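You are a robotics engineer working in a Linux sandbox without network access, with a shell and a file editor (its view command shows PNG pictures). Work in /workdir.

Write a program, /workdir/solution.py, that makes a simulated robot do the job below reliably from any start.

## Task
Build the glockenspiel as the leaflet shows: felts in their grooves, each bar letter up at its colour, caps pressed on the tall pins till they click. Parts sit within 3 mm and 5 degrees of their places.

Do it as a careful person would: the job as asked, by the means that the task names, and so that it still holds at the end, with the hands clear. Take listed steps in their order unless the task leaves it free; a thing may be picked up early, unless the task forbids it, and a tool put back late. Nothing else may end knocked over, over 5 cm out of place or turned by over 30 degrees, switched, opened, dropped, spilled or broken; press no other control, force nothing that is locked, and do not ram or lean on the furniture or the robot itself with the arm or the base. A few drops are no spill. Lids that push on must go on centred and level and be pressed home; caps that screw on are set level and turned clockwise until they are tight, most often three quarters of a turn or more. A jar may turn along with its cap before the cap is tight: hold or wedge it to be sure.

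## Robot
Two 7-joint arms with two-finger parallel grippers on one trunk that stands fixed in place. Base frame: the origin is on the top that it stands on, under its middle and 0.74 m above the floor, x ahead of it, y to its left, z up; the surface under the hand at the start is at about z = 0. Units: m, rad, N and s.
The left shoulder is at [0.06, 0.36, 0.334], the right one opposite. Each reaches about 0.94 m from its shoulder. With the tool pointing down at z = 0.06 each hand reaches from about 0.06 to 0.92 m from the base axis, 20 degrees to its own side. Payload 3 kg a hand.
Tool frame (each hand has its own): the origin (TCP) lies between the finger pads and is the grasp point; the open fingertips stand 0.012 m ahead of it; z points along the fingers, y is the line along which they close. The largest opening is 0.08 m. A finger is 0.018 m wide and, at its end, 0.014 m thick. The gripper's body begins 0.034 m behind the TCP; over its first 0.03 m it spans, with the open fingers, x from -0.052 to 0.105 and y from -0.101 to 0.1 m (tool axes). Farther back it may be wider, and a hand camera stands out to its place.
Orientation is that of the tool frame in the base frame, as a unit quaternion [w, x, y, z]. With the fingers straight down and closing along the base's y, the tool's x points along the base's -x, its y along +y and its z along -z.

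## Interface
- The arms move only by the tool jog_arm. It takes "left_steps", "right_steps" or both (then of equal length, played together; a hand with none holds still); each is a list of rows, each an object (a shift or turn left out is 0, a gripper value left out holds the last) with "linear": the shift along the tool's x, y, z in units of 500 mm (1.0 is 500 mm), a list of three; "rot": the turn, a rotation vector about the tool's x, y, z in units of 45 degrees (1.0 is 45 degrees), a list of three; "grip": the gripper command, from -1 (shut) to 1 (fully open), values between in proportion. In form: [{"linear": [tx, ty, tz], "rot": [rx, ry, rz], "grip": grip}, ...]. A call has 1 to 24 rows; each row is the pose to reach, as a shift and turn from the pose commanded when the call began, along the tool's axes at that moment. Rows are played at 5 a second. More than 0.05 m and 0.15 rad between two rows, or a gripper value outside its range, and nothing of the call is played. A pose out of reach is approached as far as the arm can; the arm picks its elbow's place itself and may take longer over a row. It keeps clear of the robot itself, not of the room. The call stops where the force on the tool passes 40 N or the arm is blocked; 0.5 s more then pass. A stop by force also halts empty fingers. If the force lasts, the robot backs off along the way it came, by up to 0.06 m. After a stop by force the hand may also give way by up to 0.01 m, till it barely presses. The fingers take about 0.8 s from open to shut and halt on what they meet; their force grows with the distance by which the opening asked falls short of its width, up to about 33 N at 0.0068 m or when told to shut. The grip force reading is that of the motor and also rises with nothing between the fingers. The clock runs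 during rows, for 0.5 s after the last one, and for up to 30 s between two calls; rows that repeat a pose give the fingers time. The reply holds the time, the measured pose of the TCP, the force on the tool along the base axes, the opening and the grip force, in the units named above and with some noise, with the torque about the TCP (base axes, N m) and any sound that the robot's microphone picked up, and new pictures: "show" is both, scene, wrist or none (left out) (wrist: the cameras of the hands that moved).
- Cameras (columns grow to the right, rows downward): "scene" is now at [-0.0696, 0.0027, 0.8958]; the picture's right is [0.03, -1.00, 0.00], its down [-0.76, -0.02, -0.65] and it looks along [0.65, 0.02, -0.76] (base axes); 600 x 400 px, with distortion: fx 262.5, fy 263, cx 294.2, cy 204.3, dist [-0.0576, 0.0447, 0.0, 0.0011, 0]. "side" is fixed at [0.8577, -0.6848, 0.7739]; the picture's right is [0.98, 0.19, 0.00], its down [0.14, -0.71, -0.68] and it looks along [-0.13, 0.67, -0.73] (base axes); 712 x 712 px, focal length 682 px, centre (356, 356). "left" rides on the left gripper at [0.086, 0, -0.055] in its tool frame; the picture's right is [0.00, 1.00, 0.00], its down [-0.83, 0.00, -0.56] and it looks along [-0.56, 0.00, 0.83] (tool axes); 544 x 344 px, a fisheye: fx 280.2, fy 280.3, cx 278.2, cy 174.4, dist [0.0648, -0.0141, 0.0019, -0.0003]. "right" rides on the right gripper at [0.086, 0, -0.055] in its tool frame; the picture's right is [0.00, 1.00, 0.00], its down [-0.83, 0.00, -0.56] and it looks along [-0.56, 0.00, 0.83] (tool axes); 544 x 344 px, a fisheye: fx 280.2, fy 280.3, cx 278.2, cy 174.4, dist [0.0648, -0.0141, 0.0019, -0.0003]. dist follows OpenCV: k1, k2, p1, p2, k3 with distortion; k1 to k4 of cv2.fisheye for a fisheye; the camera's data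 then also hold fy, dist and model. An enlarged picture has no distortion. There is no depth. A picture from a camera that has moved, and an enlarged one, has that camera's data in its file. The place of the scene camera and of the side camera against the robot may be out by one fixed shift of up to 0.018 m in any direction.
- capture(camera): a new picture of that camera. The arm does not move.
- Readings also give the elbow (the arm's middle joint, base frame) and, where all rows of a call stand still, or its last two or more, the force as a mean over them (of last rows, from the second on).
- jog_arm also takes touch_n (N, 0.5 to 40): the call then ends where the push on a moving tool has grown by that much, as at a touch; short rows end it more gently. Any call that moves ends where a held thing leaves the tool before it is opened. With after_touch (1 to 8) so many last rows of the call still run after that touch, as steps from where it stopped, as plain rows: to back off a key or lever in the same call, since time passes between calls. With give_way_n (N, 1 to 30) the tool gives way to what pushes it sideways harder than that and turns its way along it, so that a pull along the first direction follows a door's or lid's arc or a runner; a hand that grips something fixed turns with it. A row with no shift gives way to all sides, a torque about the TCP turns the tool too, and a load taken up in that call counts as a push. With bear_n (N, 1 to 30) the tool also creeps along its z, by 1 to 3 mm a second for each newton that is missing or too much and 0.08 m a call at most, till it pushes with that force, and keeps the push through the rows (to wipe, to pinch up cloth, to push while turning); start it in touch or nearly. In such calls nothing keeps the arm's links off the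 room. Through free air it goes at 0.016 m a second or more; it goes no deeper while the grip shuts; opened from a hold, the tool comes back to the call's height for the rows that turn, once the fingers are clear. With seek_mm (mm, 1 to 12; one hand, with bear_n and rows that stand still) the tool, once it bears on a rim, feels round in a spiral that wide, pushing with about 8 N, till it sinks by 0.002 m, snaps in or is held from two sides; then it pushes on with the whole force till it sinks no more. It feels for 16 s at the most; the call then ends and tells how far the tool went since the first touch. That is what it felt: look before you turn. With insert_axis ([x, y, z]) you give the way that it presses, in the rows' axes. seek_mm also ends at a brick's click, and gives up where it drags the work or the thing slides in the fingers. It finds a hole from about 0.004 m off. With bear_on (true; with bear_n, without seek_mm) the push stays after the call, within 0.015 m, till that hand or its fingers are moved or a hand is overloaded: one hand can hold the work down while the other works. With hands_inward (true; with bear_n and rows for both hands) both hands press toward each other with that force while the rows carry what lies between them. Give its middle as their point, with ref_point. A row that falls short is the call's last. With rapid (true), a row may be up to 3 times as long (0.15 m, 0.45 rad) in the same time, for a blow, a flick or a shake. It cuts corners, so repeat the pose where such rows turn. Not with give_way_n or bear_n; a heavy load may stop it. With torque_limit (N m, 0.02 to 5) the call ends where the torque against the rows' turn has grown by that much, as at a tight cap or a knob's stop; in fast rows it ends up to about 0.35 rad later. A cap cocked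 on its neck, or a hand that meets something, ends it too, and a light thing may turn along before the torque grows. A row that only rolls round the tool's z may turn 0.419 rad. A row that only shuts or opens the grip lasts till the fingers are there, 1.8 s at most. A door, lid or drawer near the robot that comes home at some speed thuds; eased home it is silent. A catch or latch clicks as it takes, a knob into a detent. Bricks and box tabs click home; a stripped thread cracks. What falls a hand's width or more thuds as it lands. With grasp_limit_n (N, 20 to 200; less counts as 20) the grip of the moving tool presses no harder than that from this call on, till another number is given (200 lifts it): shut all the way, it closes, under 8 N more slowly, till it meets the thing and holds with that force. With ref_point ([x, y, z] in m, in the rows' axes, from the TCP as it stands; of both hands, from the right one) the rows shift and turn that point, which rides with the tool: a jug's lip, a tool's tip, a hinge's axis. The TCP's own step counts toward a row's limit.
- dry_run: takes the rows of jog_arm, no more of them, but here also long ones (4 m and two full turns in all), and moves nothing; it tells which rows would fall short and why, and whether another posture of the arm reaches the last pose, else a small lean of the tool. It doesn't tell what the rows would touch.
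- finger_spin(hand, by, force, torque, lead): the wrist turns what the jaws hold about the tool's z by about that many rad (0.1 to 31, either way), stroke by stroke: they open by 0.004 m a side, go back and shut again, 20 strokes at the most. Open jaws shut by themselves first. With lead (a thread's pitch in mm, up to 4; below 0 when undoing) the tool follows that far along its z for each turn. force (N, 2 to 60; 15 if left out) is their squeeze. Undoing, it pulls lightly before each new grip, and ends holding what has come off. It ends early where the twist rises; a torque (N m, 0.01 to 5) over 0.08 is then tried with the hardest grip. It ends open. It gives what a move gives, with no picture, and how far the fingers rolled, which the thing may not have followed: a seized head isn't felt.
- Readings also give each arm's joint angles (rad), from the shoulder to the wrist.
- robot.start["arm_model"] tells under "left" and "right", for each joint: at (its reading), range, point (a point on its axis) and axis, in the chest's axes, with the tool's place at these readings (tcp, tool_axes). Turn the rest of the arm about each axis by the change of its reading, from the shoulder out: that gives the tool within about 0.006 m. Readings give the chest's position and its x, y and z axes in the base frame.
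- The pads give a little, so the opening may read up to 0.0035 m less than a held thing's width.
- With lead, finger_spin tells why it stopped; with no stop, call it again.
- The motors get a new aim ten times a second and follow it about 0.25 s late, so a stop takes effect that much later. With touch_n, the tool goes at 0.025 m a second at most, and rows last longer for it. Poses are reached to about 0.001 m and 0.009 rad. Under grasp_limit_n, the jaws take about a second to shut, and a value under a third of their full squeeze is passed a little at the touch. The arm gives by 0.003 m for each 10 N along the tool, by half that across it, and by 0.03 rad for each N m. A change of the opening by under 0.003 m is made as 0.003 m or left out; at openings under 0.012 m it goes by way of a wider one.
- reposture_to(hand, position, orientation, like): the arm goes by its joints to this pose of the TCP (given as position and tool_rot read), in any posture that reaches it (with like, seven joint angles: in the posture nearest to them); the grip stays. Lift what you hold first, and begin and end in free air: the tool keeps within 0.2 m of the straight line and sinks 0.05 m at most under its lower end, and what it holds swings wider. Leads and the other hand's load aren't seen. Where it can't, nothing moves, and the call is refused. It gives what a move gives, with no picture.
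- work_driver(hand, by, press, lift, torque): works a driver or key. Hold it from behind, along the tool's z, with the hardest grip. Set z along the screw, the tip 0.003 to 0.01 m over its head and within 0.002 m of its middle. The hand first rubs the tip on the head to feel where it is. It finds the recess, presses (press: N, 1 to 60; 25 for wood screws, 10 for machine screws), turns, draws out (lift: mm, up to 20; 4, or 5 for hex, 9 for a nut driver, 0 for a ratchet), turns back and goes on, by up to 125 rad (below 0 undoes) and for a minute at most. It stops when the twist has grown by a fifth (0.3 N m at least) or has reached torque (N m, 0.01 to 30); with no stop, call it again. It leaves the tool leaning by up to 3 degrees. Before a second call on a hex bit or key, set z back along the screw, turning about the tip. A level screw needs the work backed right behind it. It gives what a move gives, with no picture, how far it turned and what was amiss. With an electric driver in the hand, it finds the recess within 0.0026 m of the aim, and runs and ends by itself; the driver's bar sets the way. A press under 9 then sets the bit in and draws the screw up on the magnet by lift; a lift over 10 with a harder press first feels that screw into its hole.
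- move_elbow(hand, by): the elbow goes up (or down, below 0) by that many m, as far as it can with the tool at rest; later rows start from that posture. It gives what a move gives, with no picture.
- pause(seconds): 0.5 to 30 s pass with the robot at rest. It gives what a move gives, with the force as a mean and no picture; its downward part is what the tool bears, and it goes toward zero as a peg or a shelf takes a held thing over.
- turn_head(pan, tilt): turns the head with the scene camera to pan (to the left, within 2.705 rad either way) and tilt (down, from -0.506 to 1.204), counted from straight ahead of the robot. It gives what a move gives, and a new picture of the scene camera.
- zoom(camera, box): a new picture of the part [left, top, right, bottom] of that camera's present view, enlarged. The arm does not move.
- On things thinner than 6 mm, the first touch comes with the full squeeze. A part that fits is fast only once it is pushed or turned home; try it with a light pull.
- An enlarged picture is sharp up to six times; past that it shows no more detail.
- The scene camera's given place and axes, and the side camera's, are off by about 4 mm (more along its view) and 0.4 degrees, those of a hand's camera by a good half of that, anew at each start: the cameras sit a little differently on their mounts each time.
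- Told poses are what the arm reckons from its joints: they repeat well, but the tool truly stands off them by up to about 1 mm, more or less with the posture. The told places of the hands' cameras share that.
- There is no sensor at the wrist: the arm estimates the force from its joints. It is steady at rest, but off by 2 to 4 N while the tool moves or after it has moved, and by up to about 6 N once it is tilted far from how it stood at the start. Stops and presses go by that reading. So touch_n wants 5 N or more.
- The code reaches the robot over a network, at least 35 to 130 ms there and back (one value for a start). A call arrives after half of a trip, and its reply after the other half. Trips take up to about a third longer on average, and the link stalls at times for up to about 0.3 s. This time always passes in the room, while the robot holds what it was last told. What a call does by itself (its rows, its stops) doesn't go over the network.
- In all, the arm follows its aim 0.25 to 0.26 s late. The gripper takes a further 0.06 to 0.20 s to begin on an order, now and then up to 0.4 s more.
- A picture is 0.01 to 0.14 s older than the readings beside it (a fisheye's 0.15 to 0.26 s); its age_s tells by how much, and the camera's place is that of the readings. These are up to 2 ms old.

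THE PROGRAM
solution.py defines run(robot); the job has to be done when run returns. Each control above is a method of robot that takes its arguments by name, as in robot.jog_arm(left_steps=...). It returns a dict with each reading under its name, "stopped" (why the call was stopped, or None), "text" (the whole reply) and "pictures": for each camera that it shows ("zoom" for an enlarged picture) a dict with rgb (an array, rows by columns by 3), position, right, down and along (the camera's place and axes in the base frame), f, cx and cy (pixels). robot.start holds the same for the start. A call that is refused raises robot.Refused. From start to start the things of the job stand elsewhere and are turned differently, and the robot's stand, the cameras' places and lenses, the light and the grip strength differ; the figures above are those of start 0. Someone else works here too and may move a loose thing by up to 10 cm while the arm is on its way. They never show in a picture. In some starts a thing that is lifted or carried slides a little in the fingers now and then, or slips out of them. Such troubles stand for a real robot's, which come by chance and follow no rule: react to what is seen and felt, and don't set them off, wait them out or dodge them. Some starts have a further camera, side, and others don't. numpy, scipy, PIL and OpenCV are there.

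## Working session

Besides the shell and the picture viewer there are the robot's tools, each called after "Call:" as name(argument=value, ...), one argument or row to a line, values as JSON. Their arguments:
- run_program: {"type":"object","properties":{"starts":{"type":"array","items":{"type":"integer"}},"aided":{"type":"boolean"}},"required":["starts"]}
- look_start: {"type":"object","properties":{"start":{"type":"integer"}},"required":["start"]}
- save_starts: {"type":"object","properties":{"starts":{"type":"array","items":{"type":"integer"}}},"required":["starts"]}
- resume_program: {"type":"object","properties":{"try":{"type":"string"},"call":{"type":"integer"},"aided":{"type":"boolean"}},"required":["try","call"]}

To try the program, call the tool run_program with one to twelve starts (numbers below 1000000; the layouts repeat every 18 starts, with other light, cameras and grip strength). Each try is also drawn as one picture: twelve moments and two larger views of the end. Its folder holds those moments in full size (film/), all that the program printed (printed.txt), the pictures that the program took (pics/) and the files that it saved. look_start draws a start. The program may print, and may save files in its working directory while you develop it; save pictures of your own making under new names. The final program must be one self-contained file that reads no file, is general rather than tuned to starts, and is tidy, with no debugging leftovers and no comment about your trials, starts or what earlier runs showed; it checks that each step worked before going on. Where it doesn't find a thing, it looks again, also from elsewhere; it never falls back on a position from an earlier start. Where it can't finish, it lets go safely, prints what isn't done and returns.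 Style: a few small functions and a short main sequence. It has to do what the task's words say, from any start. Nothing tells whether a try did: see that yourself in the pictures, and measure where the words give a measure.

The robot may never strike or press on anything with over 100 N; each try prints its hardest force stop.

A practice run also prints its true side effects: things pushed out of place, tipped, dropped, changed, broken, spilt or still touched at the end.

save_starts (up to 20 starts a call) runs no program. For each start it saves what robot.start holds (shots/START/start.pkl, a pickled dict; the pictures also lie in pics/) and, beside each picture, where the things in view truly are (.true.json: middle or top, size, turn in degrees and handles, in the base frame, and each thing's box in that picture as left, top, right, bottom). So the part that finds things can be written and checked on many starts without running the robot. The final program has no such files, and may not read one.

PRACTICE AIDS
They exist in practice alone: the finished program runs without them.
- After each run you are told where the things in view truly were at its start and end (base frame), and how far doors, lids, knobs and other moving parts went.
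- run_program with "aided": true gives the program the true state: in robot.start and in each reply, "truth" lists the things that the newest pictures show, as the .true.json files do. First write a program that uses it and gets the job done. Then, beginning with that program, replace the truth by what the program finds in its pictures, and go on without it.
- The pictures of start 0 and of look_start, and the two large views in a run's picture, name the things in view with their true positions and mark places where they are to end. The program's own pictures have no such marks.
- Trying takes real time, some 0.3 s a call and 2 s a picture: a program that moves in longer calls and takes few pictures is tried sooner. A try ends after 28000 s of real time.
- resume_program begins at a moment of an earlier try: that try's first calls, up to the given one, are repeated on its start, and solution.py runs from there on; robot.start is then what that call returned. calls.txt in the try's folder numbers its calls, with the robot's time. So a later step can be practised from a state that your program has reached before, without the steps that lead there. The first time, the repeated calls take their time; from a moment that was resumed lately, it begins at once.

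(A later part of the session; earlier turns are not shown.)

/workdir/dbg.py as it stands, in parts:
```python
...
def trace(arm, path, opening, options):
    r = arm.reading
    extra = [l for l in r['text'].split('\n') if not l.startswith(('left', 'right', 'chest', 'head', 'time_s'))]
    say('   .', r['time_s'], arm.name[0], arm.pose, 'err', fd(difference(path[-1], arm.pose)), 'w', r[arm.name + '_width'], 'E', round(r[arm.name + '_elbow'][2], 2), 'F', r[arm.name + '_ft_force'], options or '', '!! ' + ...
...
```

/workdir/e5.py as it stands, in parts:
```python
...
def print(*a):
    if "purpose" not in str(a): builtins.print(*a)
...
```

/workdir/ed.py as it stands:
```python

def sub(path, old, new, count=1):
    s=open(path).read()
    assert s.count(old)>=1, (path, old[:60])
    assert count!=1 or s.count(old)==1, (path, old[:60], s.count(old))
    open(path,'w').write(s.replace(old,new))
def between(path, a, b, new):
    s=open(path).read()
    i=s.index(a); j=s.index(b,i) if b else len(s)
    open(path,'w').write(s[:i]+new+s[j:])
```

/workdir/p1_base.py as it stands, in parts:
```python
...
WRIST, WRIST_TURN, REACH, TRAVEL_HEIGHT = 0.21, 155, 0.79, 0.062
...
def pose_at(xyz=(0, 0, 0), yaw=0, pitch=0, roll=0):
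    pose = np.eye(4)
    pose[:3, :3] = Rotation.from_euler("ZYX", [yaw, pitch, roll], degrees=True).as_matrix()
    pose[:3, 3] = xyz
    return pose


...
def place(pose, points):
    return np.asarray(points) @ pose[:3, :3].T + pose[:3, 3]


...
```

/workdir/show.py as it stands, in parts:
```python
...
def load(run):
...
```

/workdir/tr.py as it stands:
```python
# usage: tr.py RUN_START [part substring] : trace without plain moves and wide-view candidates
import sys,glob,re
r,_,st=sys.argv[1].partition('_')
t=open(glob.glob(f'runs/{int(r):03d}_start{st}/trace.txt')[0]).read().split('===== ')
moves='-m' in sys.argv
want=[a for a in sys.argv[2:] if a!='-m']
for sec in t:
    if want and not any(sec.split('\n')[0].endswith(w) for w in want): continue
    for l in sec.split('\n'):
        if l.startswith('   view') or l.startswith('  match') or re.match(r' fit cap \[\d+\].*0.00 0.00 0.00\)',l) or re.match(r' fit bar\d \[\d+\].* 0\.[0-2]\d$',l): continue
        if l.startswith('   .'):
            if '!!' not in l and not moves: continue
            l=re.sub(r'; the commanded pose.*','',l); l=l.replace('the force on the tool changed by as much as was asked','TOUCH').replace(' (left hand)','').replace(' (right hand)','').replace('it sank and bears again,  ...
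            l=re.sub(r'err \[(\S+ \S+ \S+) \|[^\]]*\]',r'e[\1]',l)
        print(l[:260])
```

```bash
cd /workdir && python3 tr.py 14_5 "bar E" "bar F" | cut -c1-200 | awk '/^  plan/{if(p++)next} !/^  plan/{p=0} {print}' | grep -v "off seat\|^ fit bar[0-9] \[[0-9]*\].* 0\.[0-4].$\|scores" | head -110
```

```text
bar E
   . 494.9 r (586.4 -330.2 258.0 | 0.01 8.15 0.12) e[1.02 0.58 0.08] w 0.0799 E 0.64 F [0.1, 0.5, 0.2]  !! stops so far: 1, the hardest at 40 N
 fit bar3 [63] (576.1 -330.5 23.2 | 89.92 0.00 0.00) 0.82
 fit bar2 [63] (685.9 -330.3 22.5 | 89.91 0.00 0.00) 0.86
 fit bar2 [63] (597.3 -132.4 57.2 | -0.07 0.00 0.00) 0.56
   . 500.4 r (686.1 -330.6 87.4 | 89.84 0.32 -0.00) e[-0.26 -0.14 0.60] w 0.0398 E 0.55 F [0.4, 2.3, 0.8]  !! stops so far: 1, the hardest at 40 N
 fit bar2 [64] (684.9 -330.4 23.4 | 90.10 -0.07 0.01) 0.76
  plan (-1.6, '(684.9 -330.4 32.7 | 90.10 -0.07 0.00)', (0, 0, 0, 0.0, 5.7, 0.016))
   . 501.8 r (685.6 -330.6 100.4 | 89.84 0.32 -0.00) e[-0.20 0.20 0.34] w 0.0398 E 0.56 F [1.4, 0.4, -2.6]  !! stops so far: 1, the hardest at 40 N
   . 503.2 r (684.6 -330.2 66.8 | 90.32 -0.16 -0.00) e[0.23 0.27 -0.86] w 0.0398 E 0.54 F [-0.2, 1.8, 1.5]  !! stops so far: 1, the hardest at 40 N
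   . 505.4 r (685.7 -330.4 33.0 | 90.32 -0.16 -0.00) e[0.03 -0.83 0.34] w 0.0398 E 0.52 F [0.0, 0.7, 0.3] {'touch_n': 7} !! stops so far: 1, the hardest at 40 N
   . 506.9 r (685.7 -330.5 33.1 | 90.32 -0.16 -0.00) e[-0.10 0.00 0.10] w 0.023 E 0.52 F [0.3, 0.8, 0.5]  !! stops so far: 1, the hardest at 40 N
  held (0.0 0.0 -9.3 | -0.00 0.00 0.01) w 0.023 roll 0
   . 508.1 r (685.1 -331.2 100.1 | 90.32 -0.08 0.08) e[-0.70 0.60 0.04] w 0.023 E 0.56 F [-0.3, -1.0, 0.9]  !! stops so far: 1, the hardest at 40 N
   . 510.5 r (625.1 -170.9 99.1 | 29.55 -0.13 -0.39) e[0.74 0.24 -0.96] w 0.023 E 0.57 F [0.8, 2.5, -1.7]  !! stops so far: 1, the hardest at 40 N
DROP 0.6746 (625.1 -170.9 99.1 | 29.55 -0.13 -0.39)
   . 511.9 r (614.2 -143.1 100.6 | 18.19 0.13 -0.10) e[0.50 -0.08 0.54] w 0.05 E 0.57 F [0.9, -0.7, -0.3]  !! stops so far: 1, the hardest at 40 N
MISSED dropped on purpose
   . 514.5 r (644.1 -143.5 258.0 | 0.25 8.14 0.25) e[-0.09 -0.43 -0.07] w 0.08 E 0.6 F [-0.7, -0.3, 0.2]  !! stops so far: 1, the hardest at 40 N
 fit bar3 [65] (576.1 -331.9 21.7 | 90.05 0.00 0.00) 0.85
 fit bar3 [65] (630.6 252.5 22.9 | 88.84 0.00 180.00) 0.52
 fit bar2 [65] (595.4 -131.0 55.8 | -0.19 0.00 0.00) 0.57
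   . 520.1 r (576.2 -277.7 90.0 | 90.16 0.08 -0.24) e[0.21 -0.34 -0.36] w 0.04 E 0.6 F [-0.1, 0.5, 0.3]  !! stops so far: 1, the hardest at 40 N
 fit bar2 [66] (575.8 -273.7 24.5 | 89.87 -1.77 179.80) 0.52
   . 521.1 r (575.4 -277.3 100.2 | 90.16 0.08 -0.24) e[0.10 0.50 0.07] w 0.04 E 0.61 F [0.6, 0.5, -0.4]  !! stops so far: 1, the hardest at 40 N
   . 525.1 r (546.7 -277.9 126.2 | 0.23 -0.00 0.23) e[0.93 0.11 0.08] w 0.08 E 0.63 F [1.1, 0.7, 1.0]  !! stops so far: 1, the hardest at 40 N
   . 529.8 r (597.6 -278.3 125.7 | 156.93 -0.09 0.14) e[8.18 0.45 -0.41] w 0.08 E 0.61 F [1.7, 0.8, -1.5]  !! stops so far: 1, the hardest at 40 N
   . 532 r (605.0 -278.2 126.2 | -179.77 -0.00 0.23) e[0.78 0.37 0.09] w 0.08 E 0.61 F [0.8, 0.8, -0.9]  !! stops so far: 1, the hardest at 40 N
 fit fbar2 [67, 68] (575.9 -278.8 23.7 | 89.84 -0.10 179.75) 0.45
  plan (0.77, '(576.0 -243.8 33.0 | 89.84 -0.10 0.00)', (0, 35, 0, 0.0, 5.7, 0.016))
   . 538.9 r (576.2 -243.7 67.9 | 89.59 -0.40 0.08) e[0.06 -0.16 -0.08] w 0.04 E 0.59 F [0.0, 1.2, -2.1]  !! stops so far: 1, the hardest at 40 N
   . 541.1 r (576.6 -243.8 32.9 | 89.68 0.08 0.08) e[-0.04 -0.56 -0.08] w 0.04 E 0.57 F [0.4, 1.1, -0.3] {'touch_n': 7} !! stops so far: 1, the hardest at 40 N
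   . 542.5 r (576.5 -243.8 32.9 | 89.68 0.08 0.08) e[-0.00 0.10 -0.00] w 0 E 0.57 F [0.4, 1.1, -0.4]  !! stops so far: 1, the hardest at 40 N
   . 543.8 r (576.5 -243.7 32.8 | 89.68 0.08 0.08) e[0.10 0.00 -0.10] w 0.04 E 0.57 F [0.4, 1.1, -0.4]  !! stops so far: 1, the hardest at 40 N
MISSED the fingers shut to 0 mm
   . 545 r (576.1 -243.9 99.5 | 89.68 0.08 0.08) e[-0.20 0.40 -0.54] w 0.04 E 0.6 F [-0.6, 1.7, -0.3]  !! stops so far: 1, the hardest at 40 N
   . 549.2 r (605.8 -243.7 258.8 | 0.22 7.91 -0.10) e[-0.80 -0.03 0.65] w 0.08 E 0.63 F [-0.5, 1.2, -0.2]  !! stops so far: 1, the hardest at 40 N
 fit bar3 [69] (576.4 -331.4 21.3 | 89.76 0.00 0.00) 0.82
   . 554.7 r (577.7 -331.9 80.1 | 89.84 0.08 0.08) e[0.64 -0.25 -0.09] w 0.04 E 0.6 F [1.0, 1.2, 1.2]  !! stops so far: 1, the hardest at 40 N
   . 555.7 r (577.3 -332.1 100.0 | 89.84 0.08 0.08) e[-0.20 -0.10 -0.07] w 0.04 E 0.61 F [1.2, 1.5, -0.6]  !! stops so far: 1, the hardest at 40 N
   . 559.8 r (547.8 -332.4 115.7 | -0.23 0.00 0.23) e[0.35 0.12 -0.13] w 0.08 E 0.62 F [0.6, 0.5, -0.5]  !! stops so far: 1, the hardest at 40 N
   . 564.5 r (599.7 -332.8 116.0 | 156.46 -0.11 0.02) e[7.72 0.10 0.11] w 0.08 E 0.61 F [0.0, 1.8, -1.4]  !! stops so far: 1, the hardest at 40 N
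   . 566.7 r (607.8 -332.8 115.7 | 179.89 -0.11 0.11) e[-0.38 0.07 -0.19] w 0.08 E 0.6 F [0.2, 0.0, 0.8]  !! stops so far: 1, the hardest at 40 N
 fit fbar2 [71, 72] (582.9 -333.0 -5.9 | 89.81 -0.11 -141.16) 0.35
   . 573.8 r (619.7 -161.8 118.8 | 43.43 -0.15 0.06) e[-0.03 0.12 0.68] w 0.04 E 0.58 F [0.7, 1.5, 2.3]  !! stops so far: 1, the hardest at 40 N
   . 575 r (619.7 -161.8 118.9 | 43.54 -0.15 0.06) e[-0.03 0.12 0.78] w 0.04 E 0.58 F [0.7, 1.5, 2.4]  !! stops so far: 1, the hardest at 40 N
   . 579.3 r (599.3 -139.7 153.2 | -46.92 -0.05 -0.11) e[-0.23 0.26 -0.67] w 0.08 E 0.59 F [-0.3, 0.1, -1.3]  !! stops so far: 1, the hardest at 40 N
   . 584 r (634.8 -178.6 154.1 | 109.95 0.35 -0.10) e[7.59 0.59 0.26] w 0.08 E 0.59 F [-0.7, 1.3, 0.3]  !! stops so far: 1, the hardest at 40 N
   . 586.2 r (640.0 -184.3 154.0 | 133.23 0.36 -0.03) e[-0.12 0.72 0.16] w 0.08 E 0.59 F [0.0, 1.2, 0.4]  !! stops so far: 1, the hardest at 40 N
 fit fbar2 [74, 75] (620.2 -159.7 64.4 | 44.46 18.57 56.51) 0.32
   . 593.4 r (592.3 -200.5 91.7 | -0.46 0.00 0.00) e[-0.19 1.05 0.68] w 0.04 E 0.58 F [-0.1, 0.0, 0.5]  !! stops so far: 1, the hardest at 40 N
   . 594.4 r (592.3 -200.6 91.8 | -0.46 -0.11 0.00) e[-0.19 0.95 0.78] w 0.04 E 0.58 F [-0.1, 0.0, 0.4]  !! stops so far: 1, the hardest at 40 N
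 fit bar2 [76] (589.1 -203.3 24.1 | 0.01 0.29 -179.99) 0.51
   . 595.4 r (592.5 -201.1 100.0 | -0.46 -0.11 0.00) e[-0.30 -0.10 -0.11] w 0.04 E 0.59 F [2.2, 1.0, 0.2]  !! stops so far: 1, the hardest at 40 N
   . 599.2 r (589.6 -171.7 126.3 | -83.51 0.10 -0.40) e[0.06 0.52 -0.44] w 0.08 E 0.58 F [-0.4, 0.1, 0.2]  !! stops so far: 1, the hardest at 40 N
   . 603.9 r (591.9 -226.4 126.6 | 73.74 -0.07 0.09) e[5.06 0.36 -0.12] w 0.08 E 0.6 F [1.8, 0.7, 0.6]  !! stops so far: 1, the hardest at 40 N
   . 605.9 r (592.5 -232.1 126.2 | 89.43 -0.08 0.08) e[-0.64 -0.30 -0.52] w 0.08 E 0.61 F [0.3, 0.2, -0.1]  !! stops so far: 1, the hardest at 40 N
 fit fbar2 [77, 78] (595.4 -197.9 6.1 | -4.04 -5.56 -110.94) 0.56
  plan (56.06, '(659.6 -201.6 63.7 | -4.04 -5.56 -12.00)', (0, 65, -12, 47.4, -28.0, 0.007))
  nudge 76.89 (695.2 -212.0 59.3 | -4.04 0.00 0.00) (608.8 -205.9 50.9 | -4.04 0.00 0.00)
   . 614.8 r (694.8 -211.8 95.5 | -4.24 -0.11 0.12) e[-0.38 0.14 1.13] w 0 E 0.53 F [-0.6, 0.9, -0.6]  !! stops so far: 1, the hardest at 40 N
   . 617.2 r (695.8 -212.0 59.6 | -4.13 -0.11 0.12) e[0.63 0.01 0.23] w 0 E 0.51 F [1.2, -0.2, 0.5] {'touch_n': 7} !! stops so far: 1, the hardest at 40 N
   . 621.4 r (608.5 -206.3 50.7 | -4.13 -0.11 0.12) e[-0.27 -0.46 -0.24] w 0 E 0.55 F [1.1, 0.4, 0.0] {'touch_n': 7} !! stops so far: 1, the hardest at 40 N
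   . 622.2 r (608.5 -206.6 70.0 | -4.13 -0.11 0.12) e[0.02 -0.30 -0.70] w 0 E 0.56 F [-0.5, 1.5, -1.6]  !! stops so far: 1, the hardest at 40 N
MISSED there was no room for the fingers, so it was pushed along
   . 623.2 r (609.2 -205.7 101.3 | -4.24 -0.11 0.12) e[0.64 0.95 1.16] w 0 E 0.58 F [0.2, 1.1, -0.5]  !! stops so far: 1, the hardest at 40 N
   . 625.6 r (637.8 -206.0 257.3 | 0.34 8.15 -0.09) e[-0.58 0.57 -0.93] w 0.0798 E 0.61 F [0.6, 1.5, 0.8]  !! stops so far: 1, the hardest at 40 N
 fit bar3 [79] (576.4 -332.2 20.6 | 89.71 0.00 0.00) 0.81
 fit bar2 [79] (594.6 -132.1 58.0 | -0.03 0.00 0.00) 0.60
   . 631.1 r (577.4 -333.8 82.1 | 89.92 0.16 -0.16) e[-0.44 -0.67 0.99] w 0.0398 E 0.6 F [0.9, 1.8, -0.2]  !! stops so far: 1, the hardest at 40 N
   . 632.1 r (576.8 -333.5 99.6 | 89.92 0.24 -0.24) e[-0.40 0.00 -0.48] w 0.0398 E 0.6 F [0.4, 0.1, 1.6]  !! stops so far: 1, the hardest at 40 N
   . 636.1 r (547.3 -333.0 117.2 | -0.57 0.12 0.23) e[0.62 0.27 0.41] w 0.0798 E 0.62 F [0.2, 0.6, -0.2]  !! stops so far: 1, the hardest at 40 N
   . 640.8 r (598.4 -332.9 116.5 | 156.57 0.05 0.22) e[8.25 -0.53 -0.30] w 0.0798 E 0.61 F [0.3, 1.2, 1.2]  !! stops so far: 1, the hardest at 40 N
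   . 643 r (606.4 -333.2 116.1 | 179.66 -0.11 0.34) e[0.25 -0.27 -0.70] w 0.0798 E 0.6 F [0.6, 0.1, 1.9]  !! stops so far: 1, the hardest at 40 N
 fit fbar2 [81, 82] (575.6 -332.8 23.5 | 89.90 -0.05 0.14) 0.25
   . 650.1 r (588.6 -331.4 235.1 | 30.09 5.67 3.19) e[6.38 -0.69 -22.36] w 0.0798 E 0.64 F [0.8, 0.3, -1.7]  !! stops so far: 1, the hardest at 40 N
   . 652.6 r (585.8 -331.3 258.5 | 0.48 7.91 0.26) e[0.35 -0.59 0.42] w 0.0798 E 0.64 F [1.3, 1.9, -1.0]  !! stops so far: 1, the hardest at 40 N
 fit bar3 [83] (576.2 -330.6 23.3 | 90.03 0.00 0.00) 0.79
   . 656.4 r (590.6 -214.1 89.2 | 0.00 -0.11 0.00) e[-0.39 -0.08 -0.23] w 0.0398 E 0.59 F [0.8, 0.2, 1.4]  !! stops so far: 1, the hardest at 40 N
   . 657.5 r (590.1 -214.8 99.7 | 0.00 -0.11 0.00) e[-0.50 -0.20 -0.39] w 0.0398 E 0.59 F [0.9, 0.3, 1.2]  !! stops so far: 1, the hardest at 40 N
   . 661.2 r (588.3 -184.4 125.2 | -84.73 -0.24 -0.09) e[0.25 0.14 0.10] w 0.0798 E 0.59 F [-0.9, 0.8, 1.1]  !! stops so far: 1, the hardest at 40 N
   . 666 r (590.7 -238.5 125.3 | 74.31 0.02 0.16) e[5.55 0.24 0.24] w 0.0798 E 0.61 F [-1.3, 2.1, 0.7]  !! stops so far: 1, the hardest at 40 N
   . 668 r (591.1 -244.0 125.2 | 89.92 0.16 -0.00) e[0.05 -0.16 0.14] w 0.0798 E 0.61 F [-0.4, 0.9, 2.5]  !! stops so far: 1, the hardest at 40 N
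 fit fbar2 [85, 86] (593.2 -208.8 21.2 | -0.28 -0.43 -104.48) 0.44
   . 672.2 r (645.6 -190.4 117.5 | 87.73 -0.41 -0.07) e[0.40 0.20 0.59] w 0.0398 E 0.57 F [-0.5, 1.4, -1.2]  !! stops so far: 1, the hardest at 40 N
   . 676.5 r (615.6 -189.6 151.8 | -3.09 0.23 -0.12) e[-0.21 -0.19 -0.79] w 0.0798 E 0.6 F [-0.1, 1.6, 1.0]  !! stops so far: 1, the hardest at 40 N
   . 681.1 r (668.7 -191.1 152.3 | 154.12 0.14 0.09) e[7.17 -0.85 -0.23] w 0.0798 E 0.58 F [0.2, 0.4, -2.2]  !! stops so far: 1, the hardest at 40 N
   . 683.4 r (676.5 -191.8 152.9 | 177.25 0.23 0.11) e[-0.66 -0.52 0.37] w 0.0798 E 0.57 F [0.7, 1.1, 1.8]  !! stops so far: 1, the hardest at 40 N
 fit fbar2 [88, 89] (660.6 -175.2 19.9 | 90.52 -9.18 -174.31) 0.29
   . 690.5 r (601.0 -161.9 126.9 | 22.26 -0.07 0.34) e[27.43 4.93 9.72] w 0.0398 E 0.59 F [2.8, 0.2, 0.1]  !! stops so far: 1, the hardest at 40 N
   . 693.5 r (575.2 -151.7 117.4 | -31.80 0.22 -0.06) e[0.14 -0.11 0.22] w 0.0398 E 0.59 F [2.6, 1.7, 0.0]  !! stops so far: 1, the hardest at 40 N
   . 697.7 r (558.8 -177.1 152.9 | 57.74 -0.05 -0.16) e[-0.38 0.30 -0.02] w 0.0798 E 0.62 F [-0.2, 1.9, -0.5]  !! stops so far: 1, the hardest at 40 N
   . 702.4 r (600.6 -135.5 152.8 | -147.59 0.10 -0.33) e[-0.06 -0.15 -0.11] w 0.0798 E 0.6 F [-0.8, 0.0, -0.2]  !! stops so far: 1, the hardest at 40 N
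   . 704 r (600.5 -135.5 152.8 | -147.84 0.21 -0.30) e[0.02 -0.20 -0.11] w 0.0798 E 0.6 F [-0.8, -0.1, -0.2]  !! stops so far: 1, the hardest at 40 N
 fit fbar2 [91, 92] (582.5 -132.2 21.2 | -34.68 -6.69 -41.11) 0.26
   . 711 r (529.4 -405.4 260.1 | 62.52 0.00 0.00) e[29.40 114.60 -39.94] w 0.0798 E 0.66 F [0.3, 1.5, -1.2]  !! stops so far: 1, the hardest at 40 N
   . 713.2 r (500.1 -519.0 301.9 | 0.00 0.00 0.00) e[0.10 1.00 1.86] w 0.0798 E 0.66 F [-1.0, 1.2, -0.2]  !! stops so far: 1, the hardest at 40 N
   . 717.4 l (585.1 252.2 258.3 | -0.01 8.14 -0.12) e[-0.29 0.93 0.23] w 0.08 E 0.64 F [1.0, -1.3, -1.3]  !! stops so far: 1, the hardest at 40 N
 fit bar3 [93] (633.9 251.3 16.2 | 90.07 0.00 0.00) 0.55
   . 721.3 l (571.6 223.5 88.0 | -0.11 -0.00 -0.11) e[0.11 -0.04 -0.13] w 0.04 E 0.6 F [1.7, -0.9, 0.9]  !! stops so far: 1, the hardest at 40 N
   . 722.3 l (571.5 223.2 99.8 | -0.11 -0.00 -0.11) e[-0.20 0.00 -0.21] w 0.04 E 0.6 F [0.2, -1.0, -1.6]  !! stops so far: 1, the hardest at 40 N
   . 726.1 l (569.0 193.9 124.6 | 84.81 -0.01 -0.16) e[0.31 0.00 0.78] w 0.08 E 0.61 F [1.0, 0.5, -1.2]  !! stops so far: 1, the hardest at 40 N
   . 730.8 l (570.9 247.5 123.6 | -73.99 -0.02 0.16) e[5.95 -0.62 -0.25] w 0.08 E 0.61 F [1.3, -1.7, -1.0]  !! stops so far: 1, the hardest at 40 N
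   . 732.8 l (571.5 252.8 123.3 | -89.60 0.08 -0.08) e[0.64 -0.02 -0.55] w 0.08 E 0.61 F [0.2, -1.7, 0.0]  !! stops so far: 1, the hardest at 40 N
 fit fbar2 [95, 96] (572.5 219.5 13.8 | 0.05 -0.09 -50.80) 0.29
   . 737.6 l (521.1 170.0 86.3 | -90.00 0.16 0.00) e[-0.94 -0.41 0.44] w 0.04 E 0.61 F [0.0, 0.2, 0.8]  !! stops so far: 1, the hardest at 40 N
   . 738.7 l (520.8 169.9 99.2 | -90.00 0.16 0.00) e[0.00 -0.40 -0.76] w 0.04 E 0.61 F [0.6, -1.2, -1.3]  !! stops so far: 1, the hardest at 40 N
   . 742.6 l (491.5 168.6 121.7 | 0.34 0.12 -0.23) e[0.04 -0.38 0.19] w 0.08 E 0.63 F [1.2, -0.7, -0.8]  !! stops so far: 1, the hardest at 40 N
   . 747.4 l (543.6 169.1 122.1 | -156.35 0.25 -0.07) e[7.91 0.09 0.53] w 0.08 E 0.61 F [-0.2, -0.6, -0.6]  !! stops so far: 1, the hardest at 40 N
   . 749.5 l (551.4 169.5 122.2 | -179.66 0.34 -0.23) e[0.11 -0.27 0.63] w 0.08 E 0.61 F [0.6, -0.8, -1.0]  !! stops so far: 1, the hardest at 40 NTraceback (most recent call last):
  File "/workdir/tr.py", line 15, in <module>
    print(l[:260])
    ~~~~~^^^^^^^^^
BrokenPipeError: [Errno 32] Broken pipe
```

```bash
cd /workdir && python3 - <<'E'
from ed import *
sub('tr.py',"        if l.startswith('   .'):\n","""        if l.startswith('  plan') and prev.startswith('  plan') or l.startswith(('  off seat','  scores')) and not moves: continue
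        prev=l
        if l.startswith('   .'):
            l=re.sub(r'( / )?(hardest press of base|stops so far)[^/]*','',l); l=re.sub(r'!! *$','',l)
""")
sub('tr.py',"moves=","prev=''\nmoves=")
E
python3 show.py 14_5 3 1 65 66 67 73 74 75 76 77 78
```

```text
(no output)
```

View /workdir/tmp/m1.png

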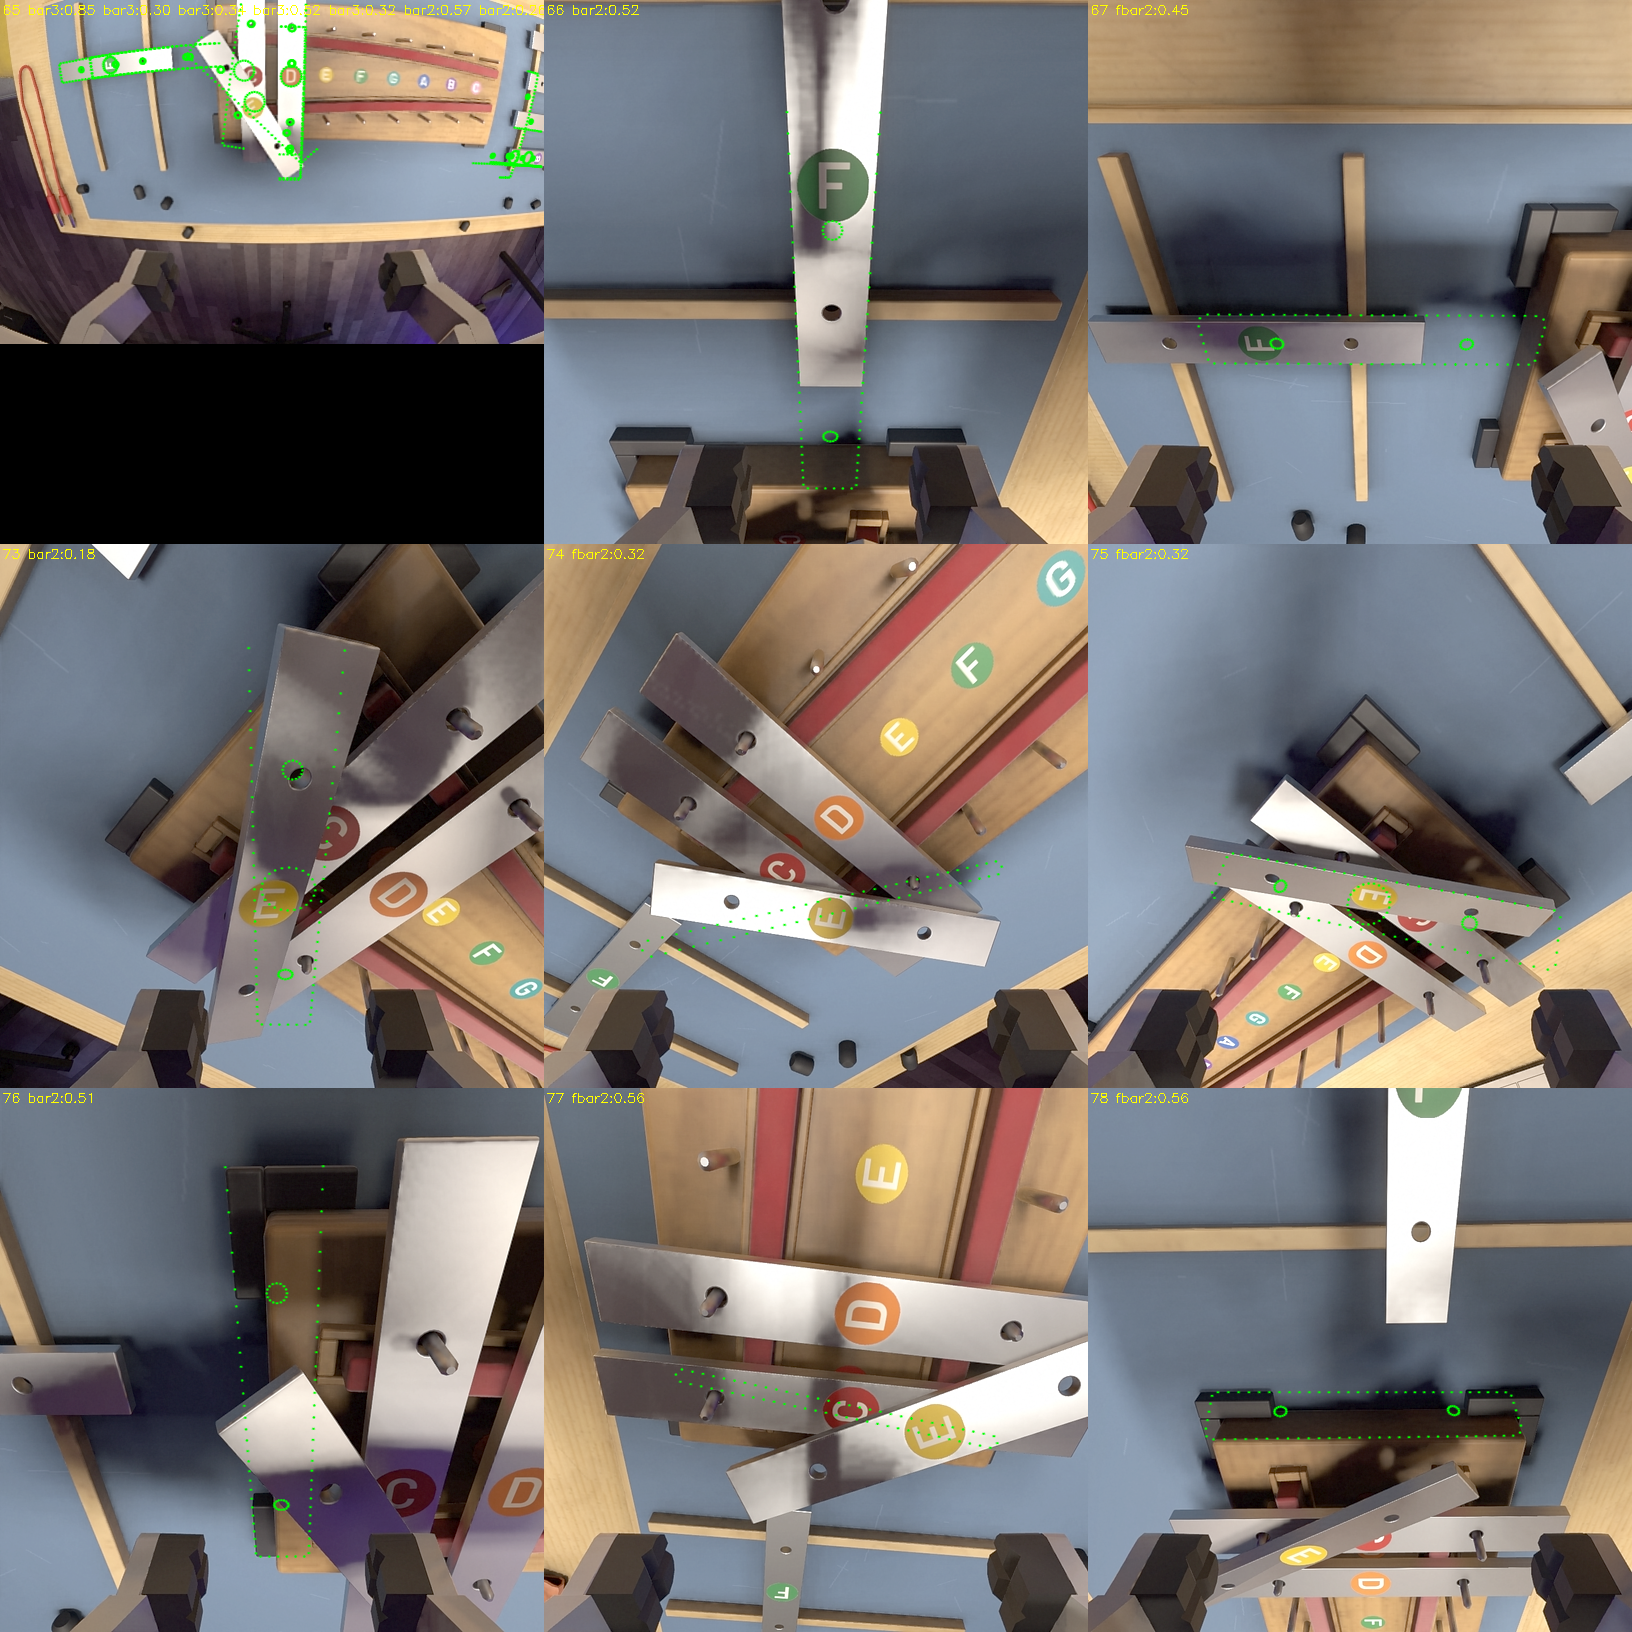

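```bash
cd /workdir && for r in 14_2 14_4 14_5; do echo "== $r"; python3 tr.py $r | awk '/^bar low C/{on=1} on' | grep -E "^bar|fit fbar|held|MISSED|nudge|DROP|force on the tool passed|40 N" | cut -c1-110 | sed 's/MISSED/M/; s/there was no room.*/no room/' | grep -v "on purpose" | awk '/^bar/{printf "\n%s: ",$0; next} /DROP/{printf "DROP "; next} /fit fbar/{printf "[%s%s z%s %s %s %s] ",$3,$4,$7,$10,$11,$12; next} /held/{printf "H(%s w%s r%s) ",$2,$10,$12; next} /nudge/{next} {printf "{%s} ",$0}' | cut -c1-900; done
```

```text
== 14_2

bar low C: H((0.0 w0.0232 r0) DROP [[35,36] z20.6 0.01 27.48) 0.74] {M no room} {   . 309.2 r (501.2 -178.5 33.6 | -0.34 -0.34 -0.11) e[0.58 0.77 9.20] w 0.04 E 0.58 F [1.2, -1.3, 0.8] {'touc} {M the fingers met something on their way} H((74.5 w0.0232 r0) H((0.0 w0.0232 r0) {   . 353.6 r (629.6 -281.3 100.3 | 90.08 0.41 -0.24) e[0.50 1.00 -0.26] w 0 E 0.56 F [0.0, -1.7, -2.2]  !! / s} {M it has slipped out of the fingers} H((0.0 w0.0232 r0) 
bar D: H((0.0 w0.023 r0) DROP 
bar E: H((0.0 w0.023 r0) DROP H((0.0 w0.023 r0) 
bar F: H((0.0 w0.0232 r0) DROP [[62,63] z32.0 -10.43 7.21) 0.86] H((-0.0 w0.023 r0) 
bar G: H((0.0 w0.023 r0) DROP [[70,71] z23.1 6.73 -1.51) 0.82] H((0.0 w0.023 r0) {   . 579 l (594.2 28.8 91.9 | 0.11 -0.34 -0.11) e[0.26 0.31 -0.74] w 0 E 0.55 F [-0.3, 0.7, -1.0]  !! / stoppe} {M it has slipped out of the fingers} 
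bar A: H((0.0 w0.0235 r0) DROP [[78,79] z23.2 7.01 -2.41) 0.78] H((12.6 w0.023 r0) 
bar B: H((0.0 w0.0235 r0) DROP H((0.0 w0.023 r0) 
bar high C: H((0.0 w0.0232 r0) DROP [[92,93] z14.8 -0.00 -0.77) 0.75] {M no room} [[96,97] z14.6 0.04 -0.77) 0.72] H((-48.9 w0.023 r0) H((0.0 w0.0232 r0) [[102,103] z54.9 -0.01 -1.04) 0.76] 
== 14_4

bar low C: H((0.0 w0.0231 r0) DROP {M no room} {M no room} {M no room} {M no room} H((-63.0 w0.0231 r0) H((-0.0 w0.0231 r0) 
bar D: H((0.0 w0.0231 r0) DROP {M no room} H((5.4 w0.0231 r0) 
bar E: H((0.0 w0.0228 r0) DROP [[74,75] z19.8 0.14 25.47) 0.74] H((-55.0 w0.0228 r0) H((0.0 w0.0228 r0) 
bar F: H((-0.0 w0.0228 r0) DROP [[84,85] z52.3 0.05 125.09) 0.36] {M the fingers met something on their way} H((62.7 w0.0228 r0) H((0.0 w0.0231 r0) 
bar G: H((0.0 w0.0228 r0) DROP H((0.0 w0.0228 r0) 
bar A: H((0.0 w0.0231 r0) DROP [[104,105] z23.5 6.76 -2.19) 0.74] {M the fingers met something on their way} [[108,109] z23.2 6.78 -2.07) 0.76] H((12.6 w0.0228 r0) 
bar B: H((0.0 w0.0231 r0) DROP [[116,117] z29.7 9.82 -6.16) 0.78] H((0.0 w0.0228 r0) {   . 971.5 l (654.7 232.7 100.1 | 58.21 9.61 -5.70) e[0.07 0.86 -0.01] w 0 E 0.57 F [0.4, 0.7, 0.6]  !! / stop} {M it has slipped out of the fingers} [[120,121] z29.9 9.79 -6.18) 0.79] H((0.0 w0.0228 r0) 
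bar high C: H((-0.0 w0.0231 r0) DROP [[128,129] z22.5 6.56 -1.98) 0.67] H((0.0 w0.0228 r0) [[132,133] z55.0 -0.05 -1.35) 0.77] 
== 14_5

bar low C: H((-0.0 w0.0229 r0) DROP [[44,45] z21.0 -0.06 35.28) 0.64] {M no room} {   . 372 r (502.4 -228.8 34.5 | 0.34 0.23 -0.34) e[0.06 -0.08 10.60] w 0.0396 E 0.59 F [2.8, 0.9, 1.0] {'touch} {M the fingers met something on their way} H((74.5 w0.0229 r0) H((-0.0 w0.0232 r0) 
bar D: H((-0.0 w0.0232 r0) DROP [[59,60] z32.2 -8.20 8.63) 0.78] H((-0.1 w0.0229 r0) 
bar E: H((0.0 w0.023 r0) DROP [[67,68] z23.7 -0.10 179.75) 0.45] {M the fingers shut to 0 mm} [[71,72] z-5.9 -0.11 -141.16) 0.35] [[74,75] z64.4 18.57 56.51) 0.32] [[77,78] z6.1 -5.56 -110.94) 0.56] {M no room} [[81,82] z23.5 -0.05 0.14) 0.25] [[85,86] z21.2 -0.43 -104.48) 0.44] [[88,89] z19.9 -9.18 -174.31) 0.29] [[91,92] z21.2 -6.69 -41.11) 0.26] [[95,96] z13.8 -0.09 -50.80) 0.29] [[98,99] z57.7 -1.40 -130.01) 0.25] [[101,102] z62.3 -15.85 -131.12) 0.27] [[105,106] z25.2 0.03 135.88) 0.58] {M no room} [[110,111] z21.2 -5.77 41.50) 0.17] [[113,114] z-8.8 -1.70 94.09) 0.31] [[116,117] z-7.7 1.43 144.58) 0.21] [[120,121] z67.3 0.01 -172.19) 0.33] [[123,124] z45.3 -0.12 -141.94) 0.34] [[126,127] z6.3 1.11 93.77) 0.60] {M no room} [[130,131] z23.4 -0.01 -179.63) 0.53] H((0.0 w0.0228 r-180) {M it does not lie in the fingers as it should} [[135,136] z54.9 -0.19 178.66) 0.38] [[139,140] z-5.6 
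bar F: [[149,150] z26.0 0.05 127.49) 0.51] H((0.0 w0.0234 r-180) H((-0.0 w0.0233 r-180) DROP [[155,156] z56.2 0.04 -155.45) 0.42] [[158,159] z18.4 14.92 -164.04) 0.23] H((0.0 w0.0232 r0) {   . 1308 r (574.9 -330.1 100.0 | 90.16 0.00 0.00) e[0.50 0.40 -0.12] w 0 E 0.61 F [0.2, 1.1, 0.1]  !! / stopp} {M it has slipped out of the fingers} [[163,164] z65.9 0.15 165.23) 0.44] [[166,167] z56.4 0.05 -89.40) 0.46] {M the fingers shut to 0 mm} [[170,171] z57.7 0.17 124.37) 0.45] H((-0.0 w0.0232 r0) [[175,176] z59.5 -0.06 17.09) 0.60] H((-0.0 w0.0228 r0) [[179,180] z59.8 -0.12 16.89) 0.55] H((-0.0 w0.0229 r0) [[183,184] z59.6 -0.14 16.86) 0.58] H((0.0 w0.0232 r0) {   . 1480 r (595.1 -62.4 100.4 | 0.11 -0.01 14.93) e[-0.04 -3.65 8.04] w 0 E 0.57 F [-2.1, 0.8, 0.5]  !! / sto} {M it has slipped out of the fingers} 
```

```bash
cd /workdir && ls tmp | head -50; ls runs/002*/pics 2>/dev/null | head -20
```

```text
R.npy
ba.pkl
m1.png
m2.png
pins.pkl
res.py
000_left.json
000_left.png
000_right.json
000_right.png
000_scene.json
000_scene.png
000_side.json
000_side.png
```

```bash
cd /workdir && cat > t20.py <<'E'
import re,glob
exec(open('p1_base.py').read())
R=[]
for f in glob.glob('runs/01[2-4]*/trace.txt'):
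    for l in open(f):
        m=re.match(r'   \. \S+ ([lr]) \((\S+) (\S+) (\S+) \| (\S+) (\S+) (\S+)\).* E (\S+) ',l)
        if m:
            v=[float(x) for x in m.groups()[1:]]; s=1 if m[1]=='l' else -1
            P=pose_at(np.array(v[:3])/1000,*v[3:6]); sh=np.array([0.06,0.36*s,0.334])
            lean=np.degrees(np.arccos(min(1,P[2,2])))
            R.append((norm(place(P,(0,0,WRIST))-sh),v[2],lean,v[6],'leant' in l,s,v[0],v[1]))
R=np.array(R)
for lo in np.arange(0.70,0.82,0.01):
    k=(R[:,0]>=lo)&(R[:,0]<lo+0.01)&(R[:,1]<70)
    if k.any(): print('%.2f'%lo,k.sum(),'E',np.percentile(R[k,3],[0,50,100]),'lean',np.round(np.percentile(R[k,2],[0,50,100])))
print(np.round(R[R[:,4]>0],3)[:4])
k=(R[:,0]>0.77)&(R[:,1]<70); A=np.c_[np.ones(k.sum()),R[k,0]-0.79,R[k,2],R[k,1]]; print(np.linalg.lstsq(A,R[k,3],rcond=None)[0])
E
python3 t20.py; python3 - <<'E'
import pickle,glob
s=pickle.load(open(glob.glob('/workdir/shots/*/start.pkl')[0],'rb'))
import numpy as np
m=s['arm_model']['right']
for j in (m['joints'] if 'joints' in m else m): print(j if not isinstance(j,str) else (j,m[j]))
E
```

```text
0.70 26 E [0.41 0.44 0.48] lean [ 0.  0. 18.]
0.71 52 E [0.4  0.43 0.48] lean [0. 0. 5.]
0.72 28 E [0.42 0.45 0.47] lean [0. 0. 5.]
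0.73 54 E [0.4  0.44 0.46] lean [0. 0. 5.]
0.74 29 E [0.38 0.43 0.45] lean [0. 0. 1.]
0.75 8 E [0.39 0.41 0.43] lean [0. 0. 0.]
0.76 11 E [0.37 0.41 0.42] lean [ 0.  0. 18.]
0.77 24 E [0.36 0.38 0.41] lean [ 0.  0. 16.]
0.78 45 E [0.31 0.35 0.39] lean [ 0.  7. 19.]
0.79 1 E [0.34 0.34 0.34] lean [11. 11. 11.]
[[ 7.8300e-01  5.9900e+01  1.6630e+01  3.5000e-01  1.0000e+00 -1.0000e+00
   7.4520e+02  1.2560e+02]
 [ 7.8100e-01  7.9700e+01  1.6608e+01  3.6000e-01  1.0000e+00 -1.0000e+00
   7.4480e+02  1.2580e+02]
 [ 7.8300e-01  6.4100e+01  1.6820e+01  3.5000e-01  1.0000e+00 -1.0000e+00
   7.4770e+02  1.2380e+02]
 [ 7.8200e-01  8.3700e+01  1.6820e+01  3.6000e-01  1.0000e+00 -1.0000e+00
   7.4790e+02  1.2370e+02]]
[ 3.41567569e-01 -2.12444114e+00 -1.62018758e-03  3.56899207e-04]
('at', [0.18867, -0.09163, 0.10053, 2.19266, 0.01082, 1.03934, 0.28344])
('range', [[-2.86234, 2.86234], [-1.72788, 1.72788], [-2.86234, 2.86234], [0.10472, 3.03687], [-2.86234, 2.86234], [-0.57596, 3.12414], [-3.64774, 2.07694]])
('point', [[0.06, -0.36, 0.0], [0.06, -0.36, 0.0], [0.0316, -0.3654, 0.3147], [0.1103, -0.342, 0.3222], [0.4681, -0.2369, 0.1991], [0.4681, -0.2369, 0.1991], [0.5527, -0.2122, 0.0921]])
('axis', [[0.0, 0.0, 1.0], [-0.1875, 0.9823, 0.0], [-0.0899, -0.0172, 0.9958], [-0.2847, 0.9586, -0.0092], [0.8281, 0.2411, -0.5061], [-0.2795, 0.9602, 0.0001], [0.0007, 0.0003, -1.0]])
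('slides', [False, False, False, False, False, False, False])
('tcp', [0.5528, -0.2122, -0.0079])
('tool_axes', [[-1.0, 0.0002, -0.0007], [0.0002, 1.0, 0.0003], [0.0007, 0.0003, -1.0]])
```

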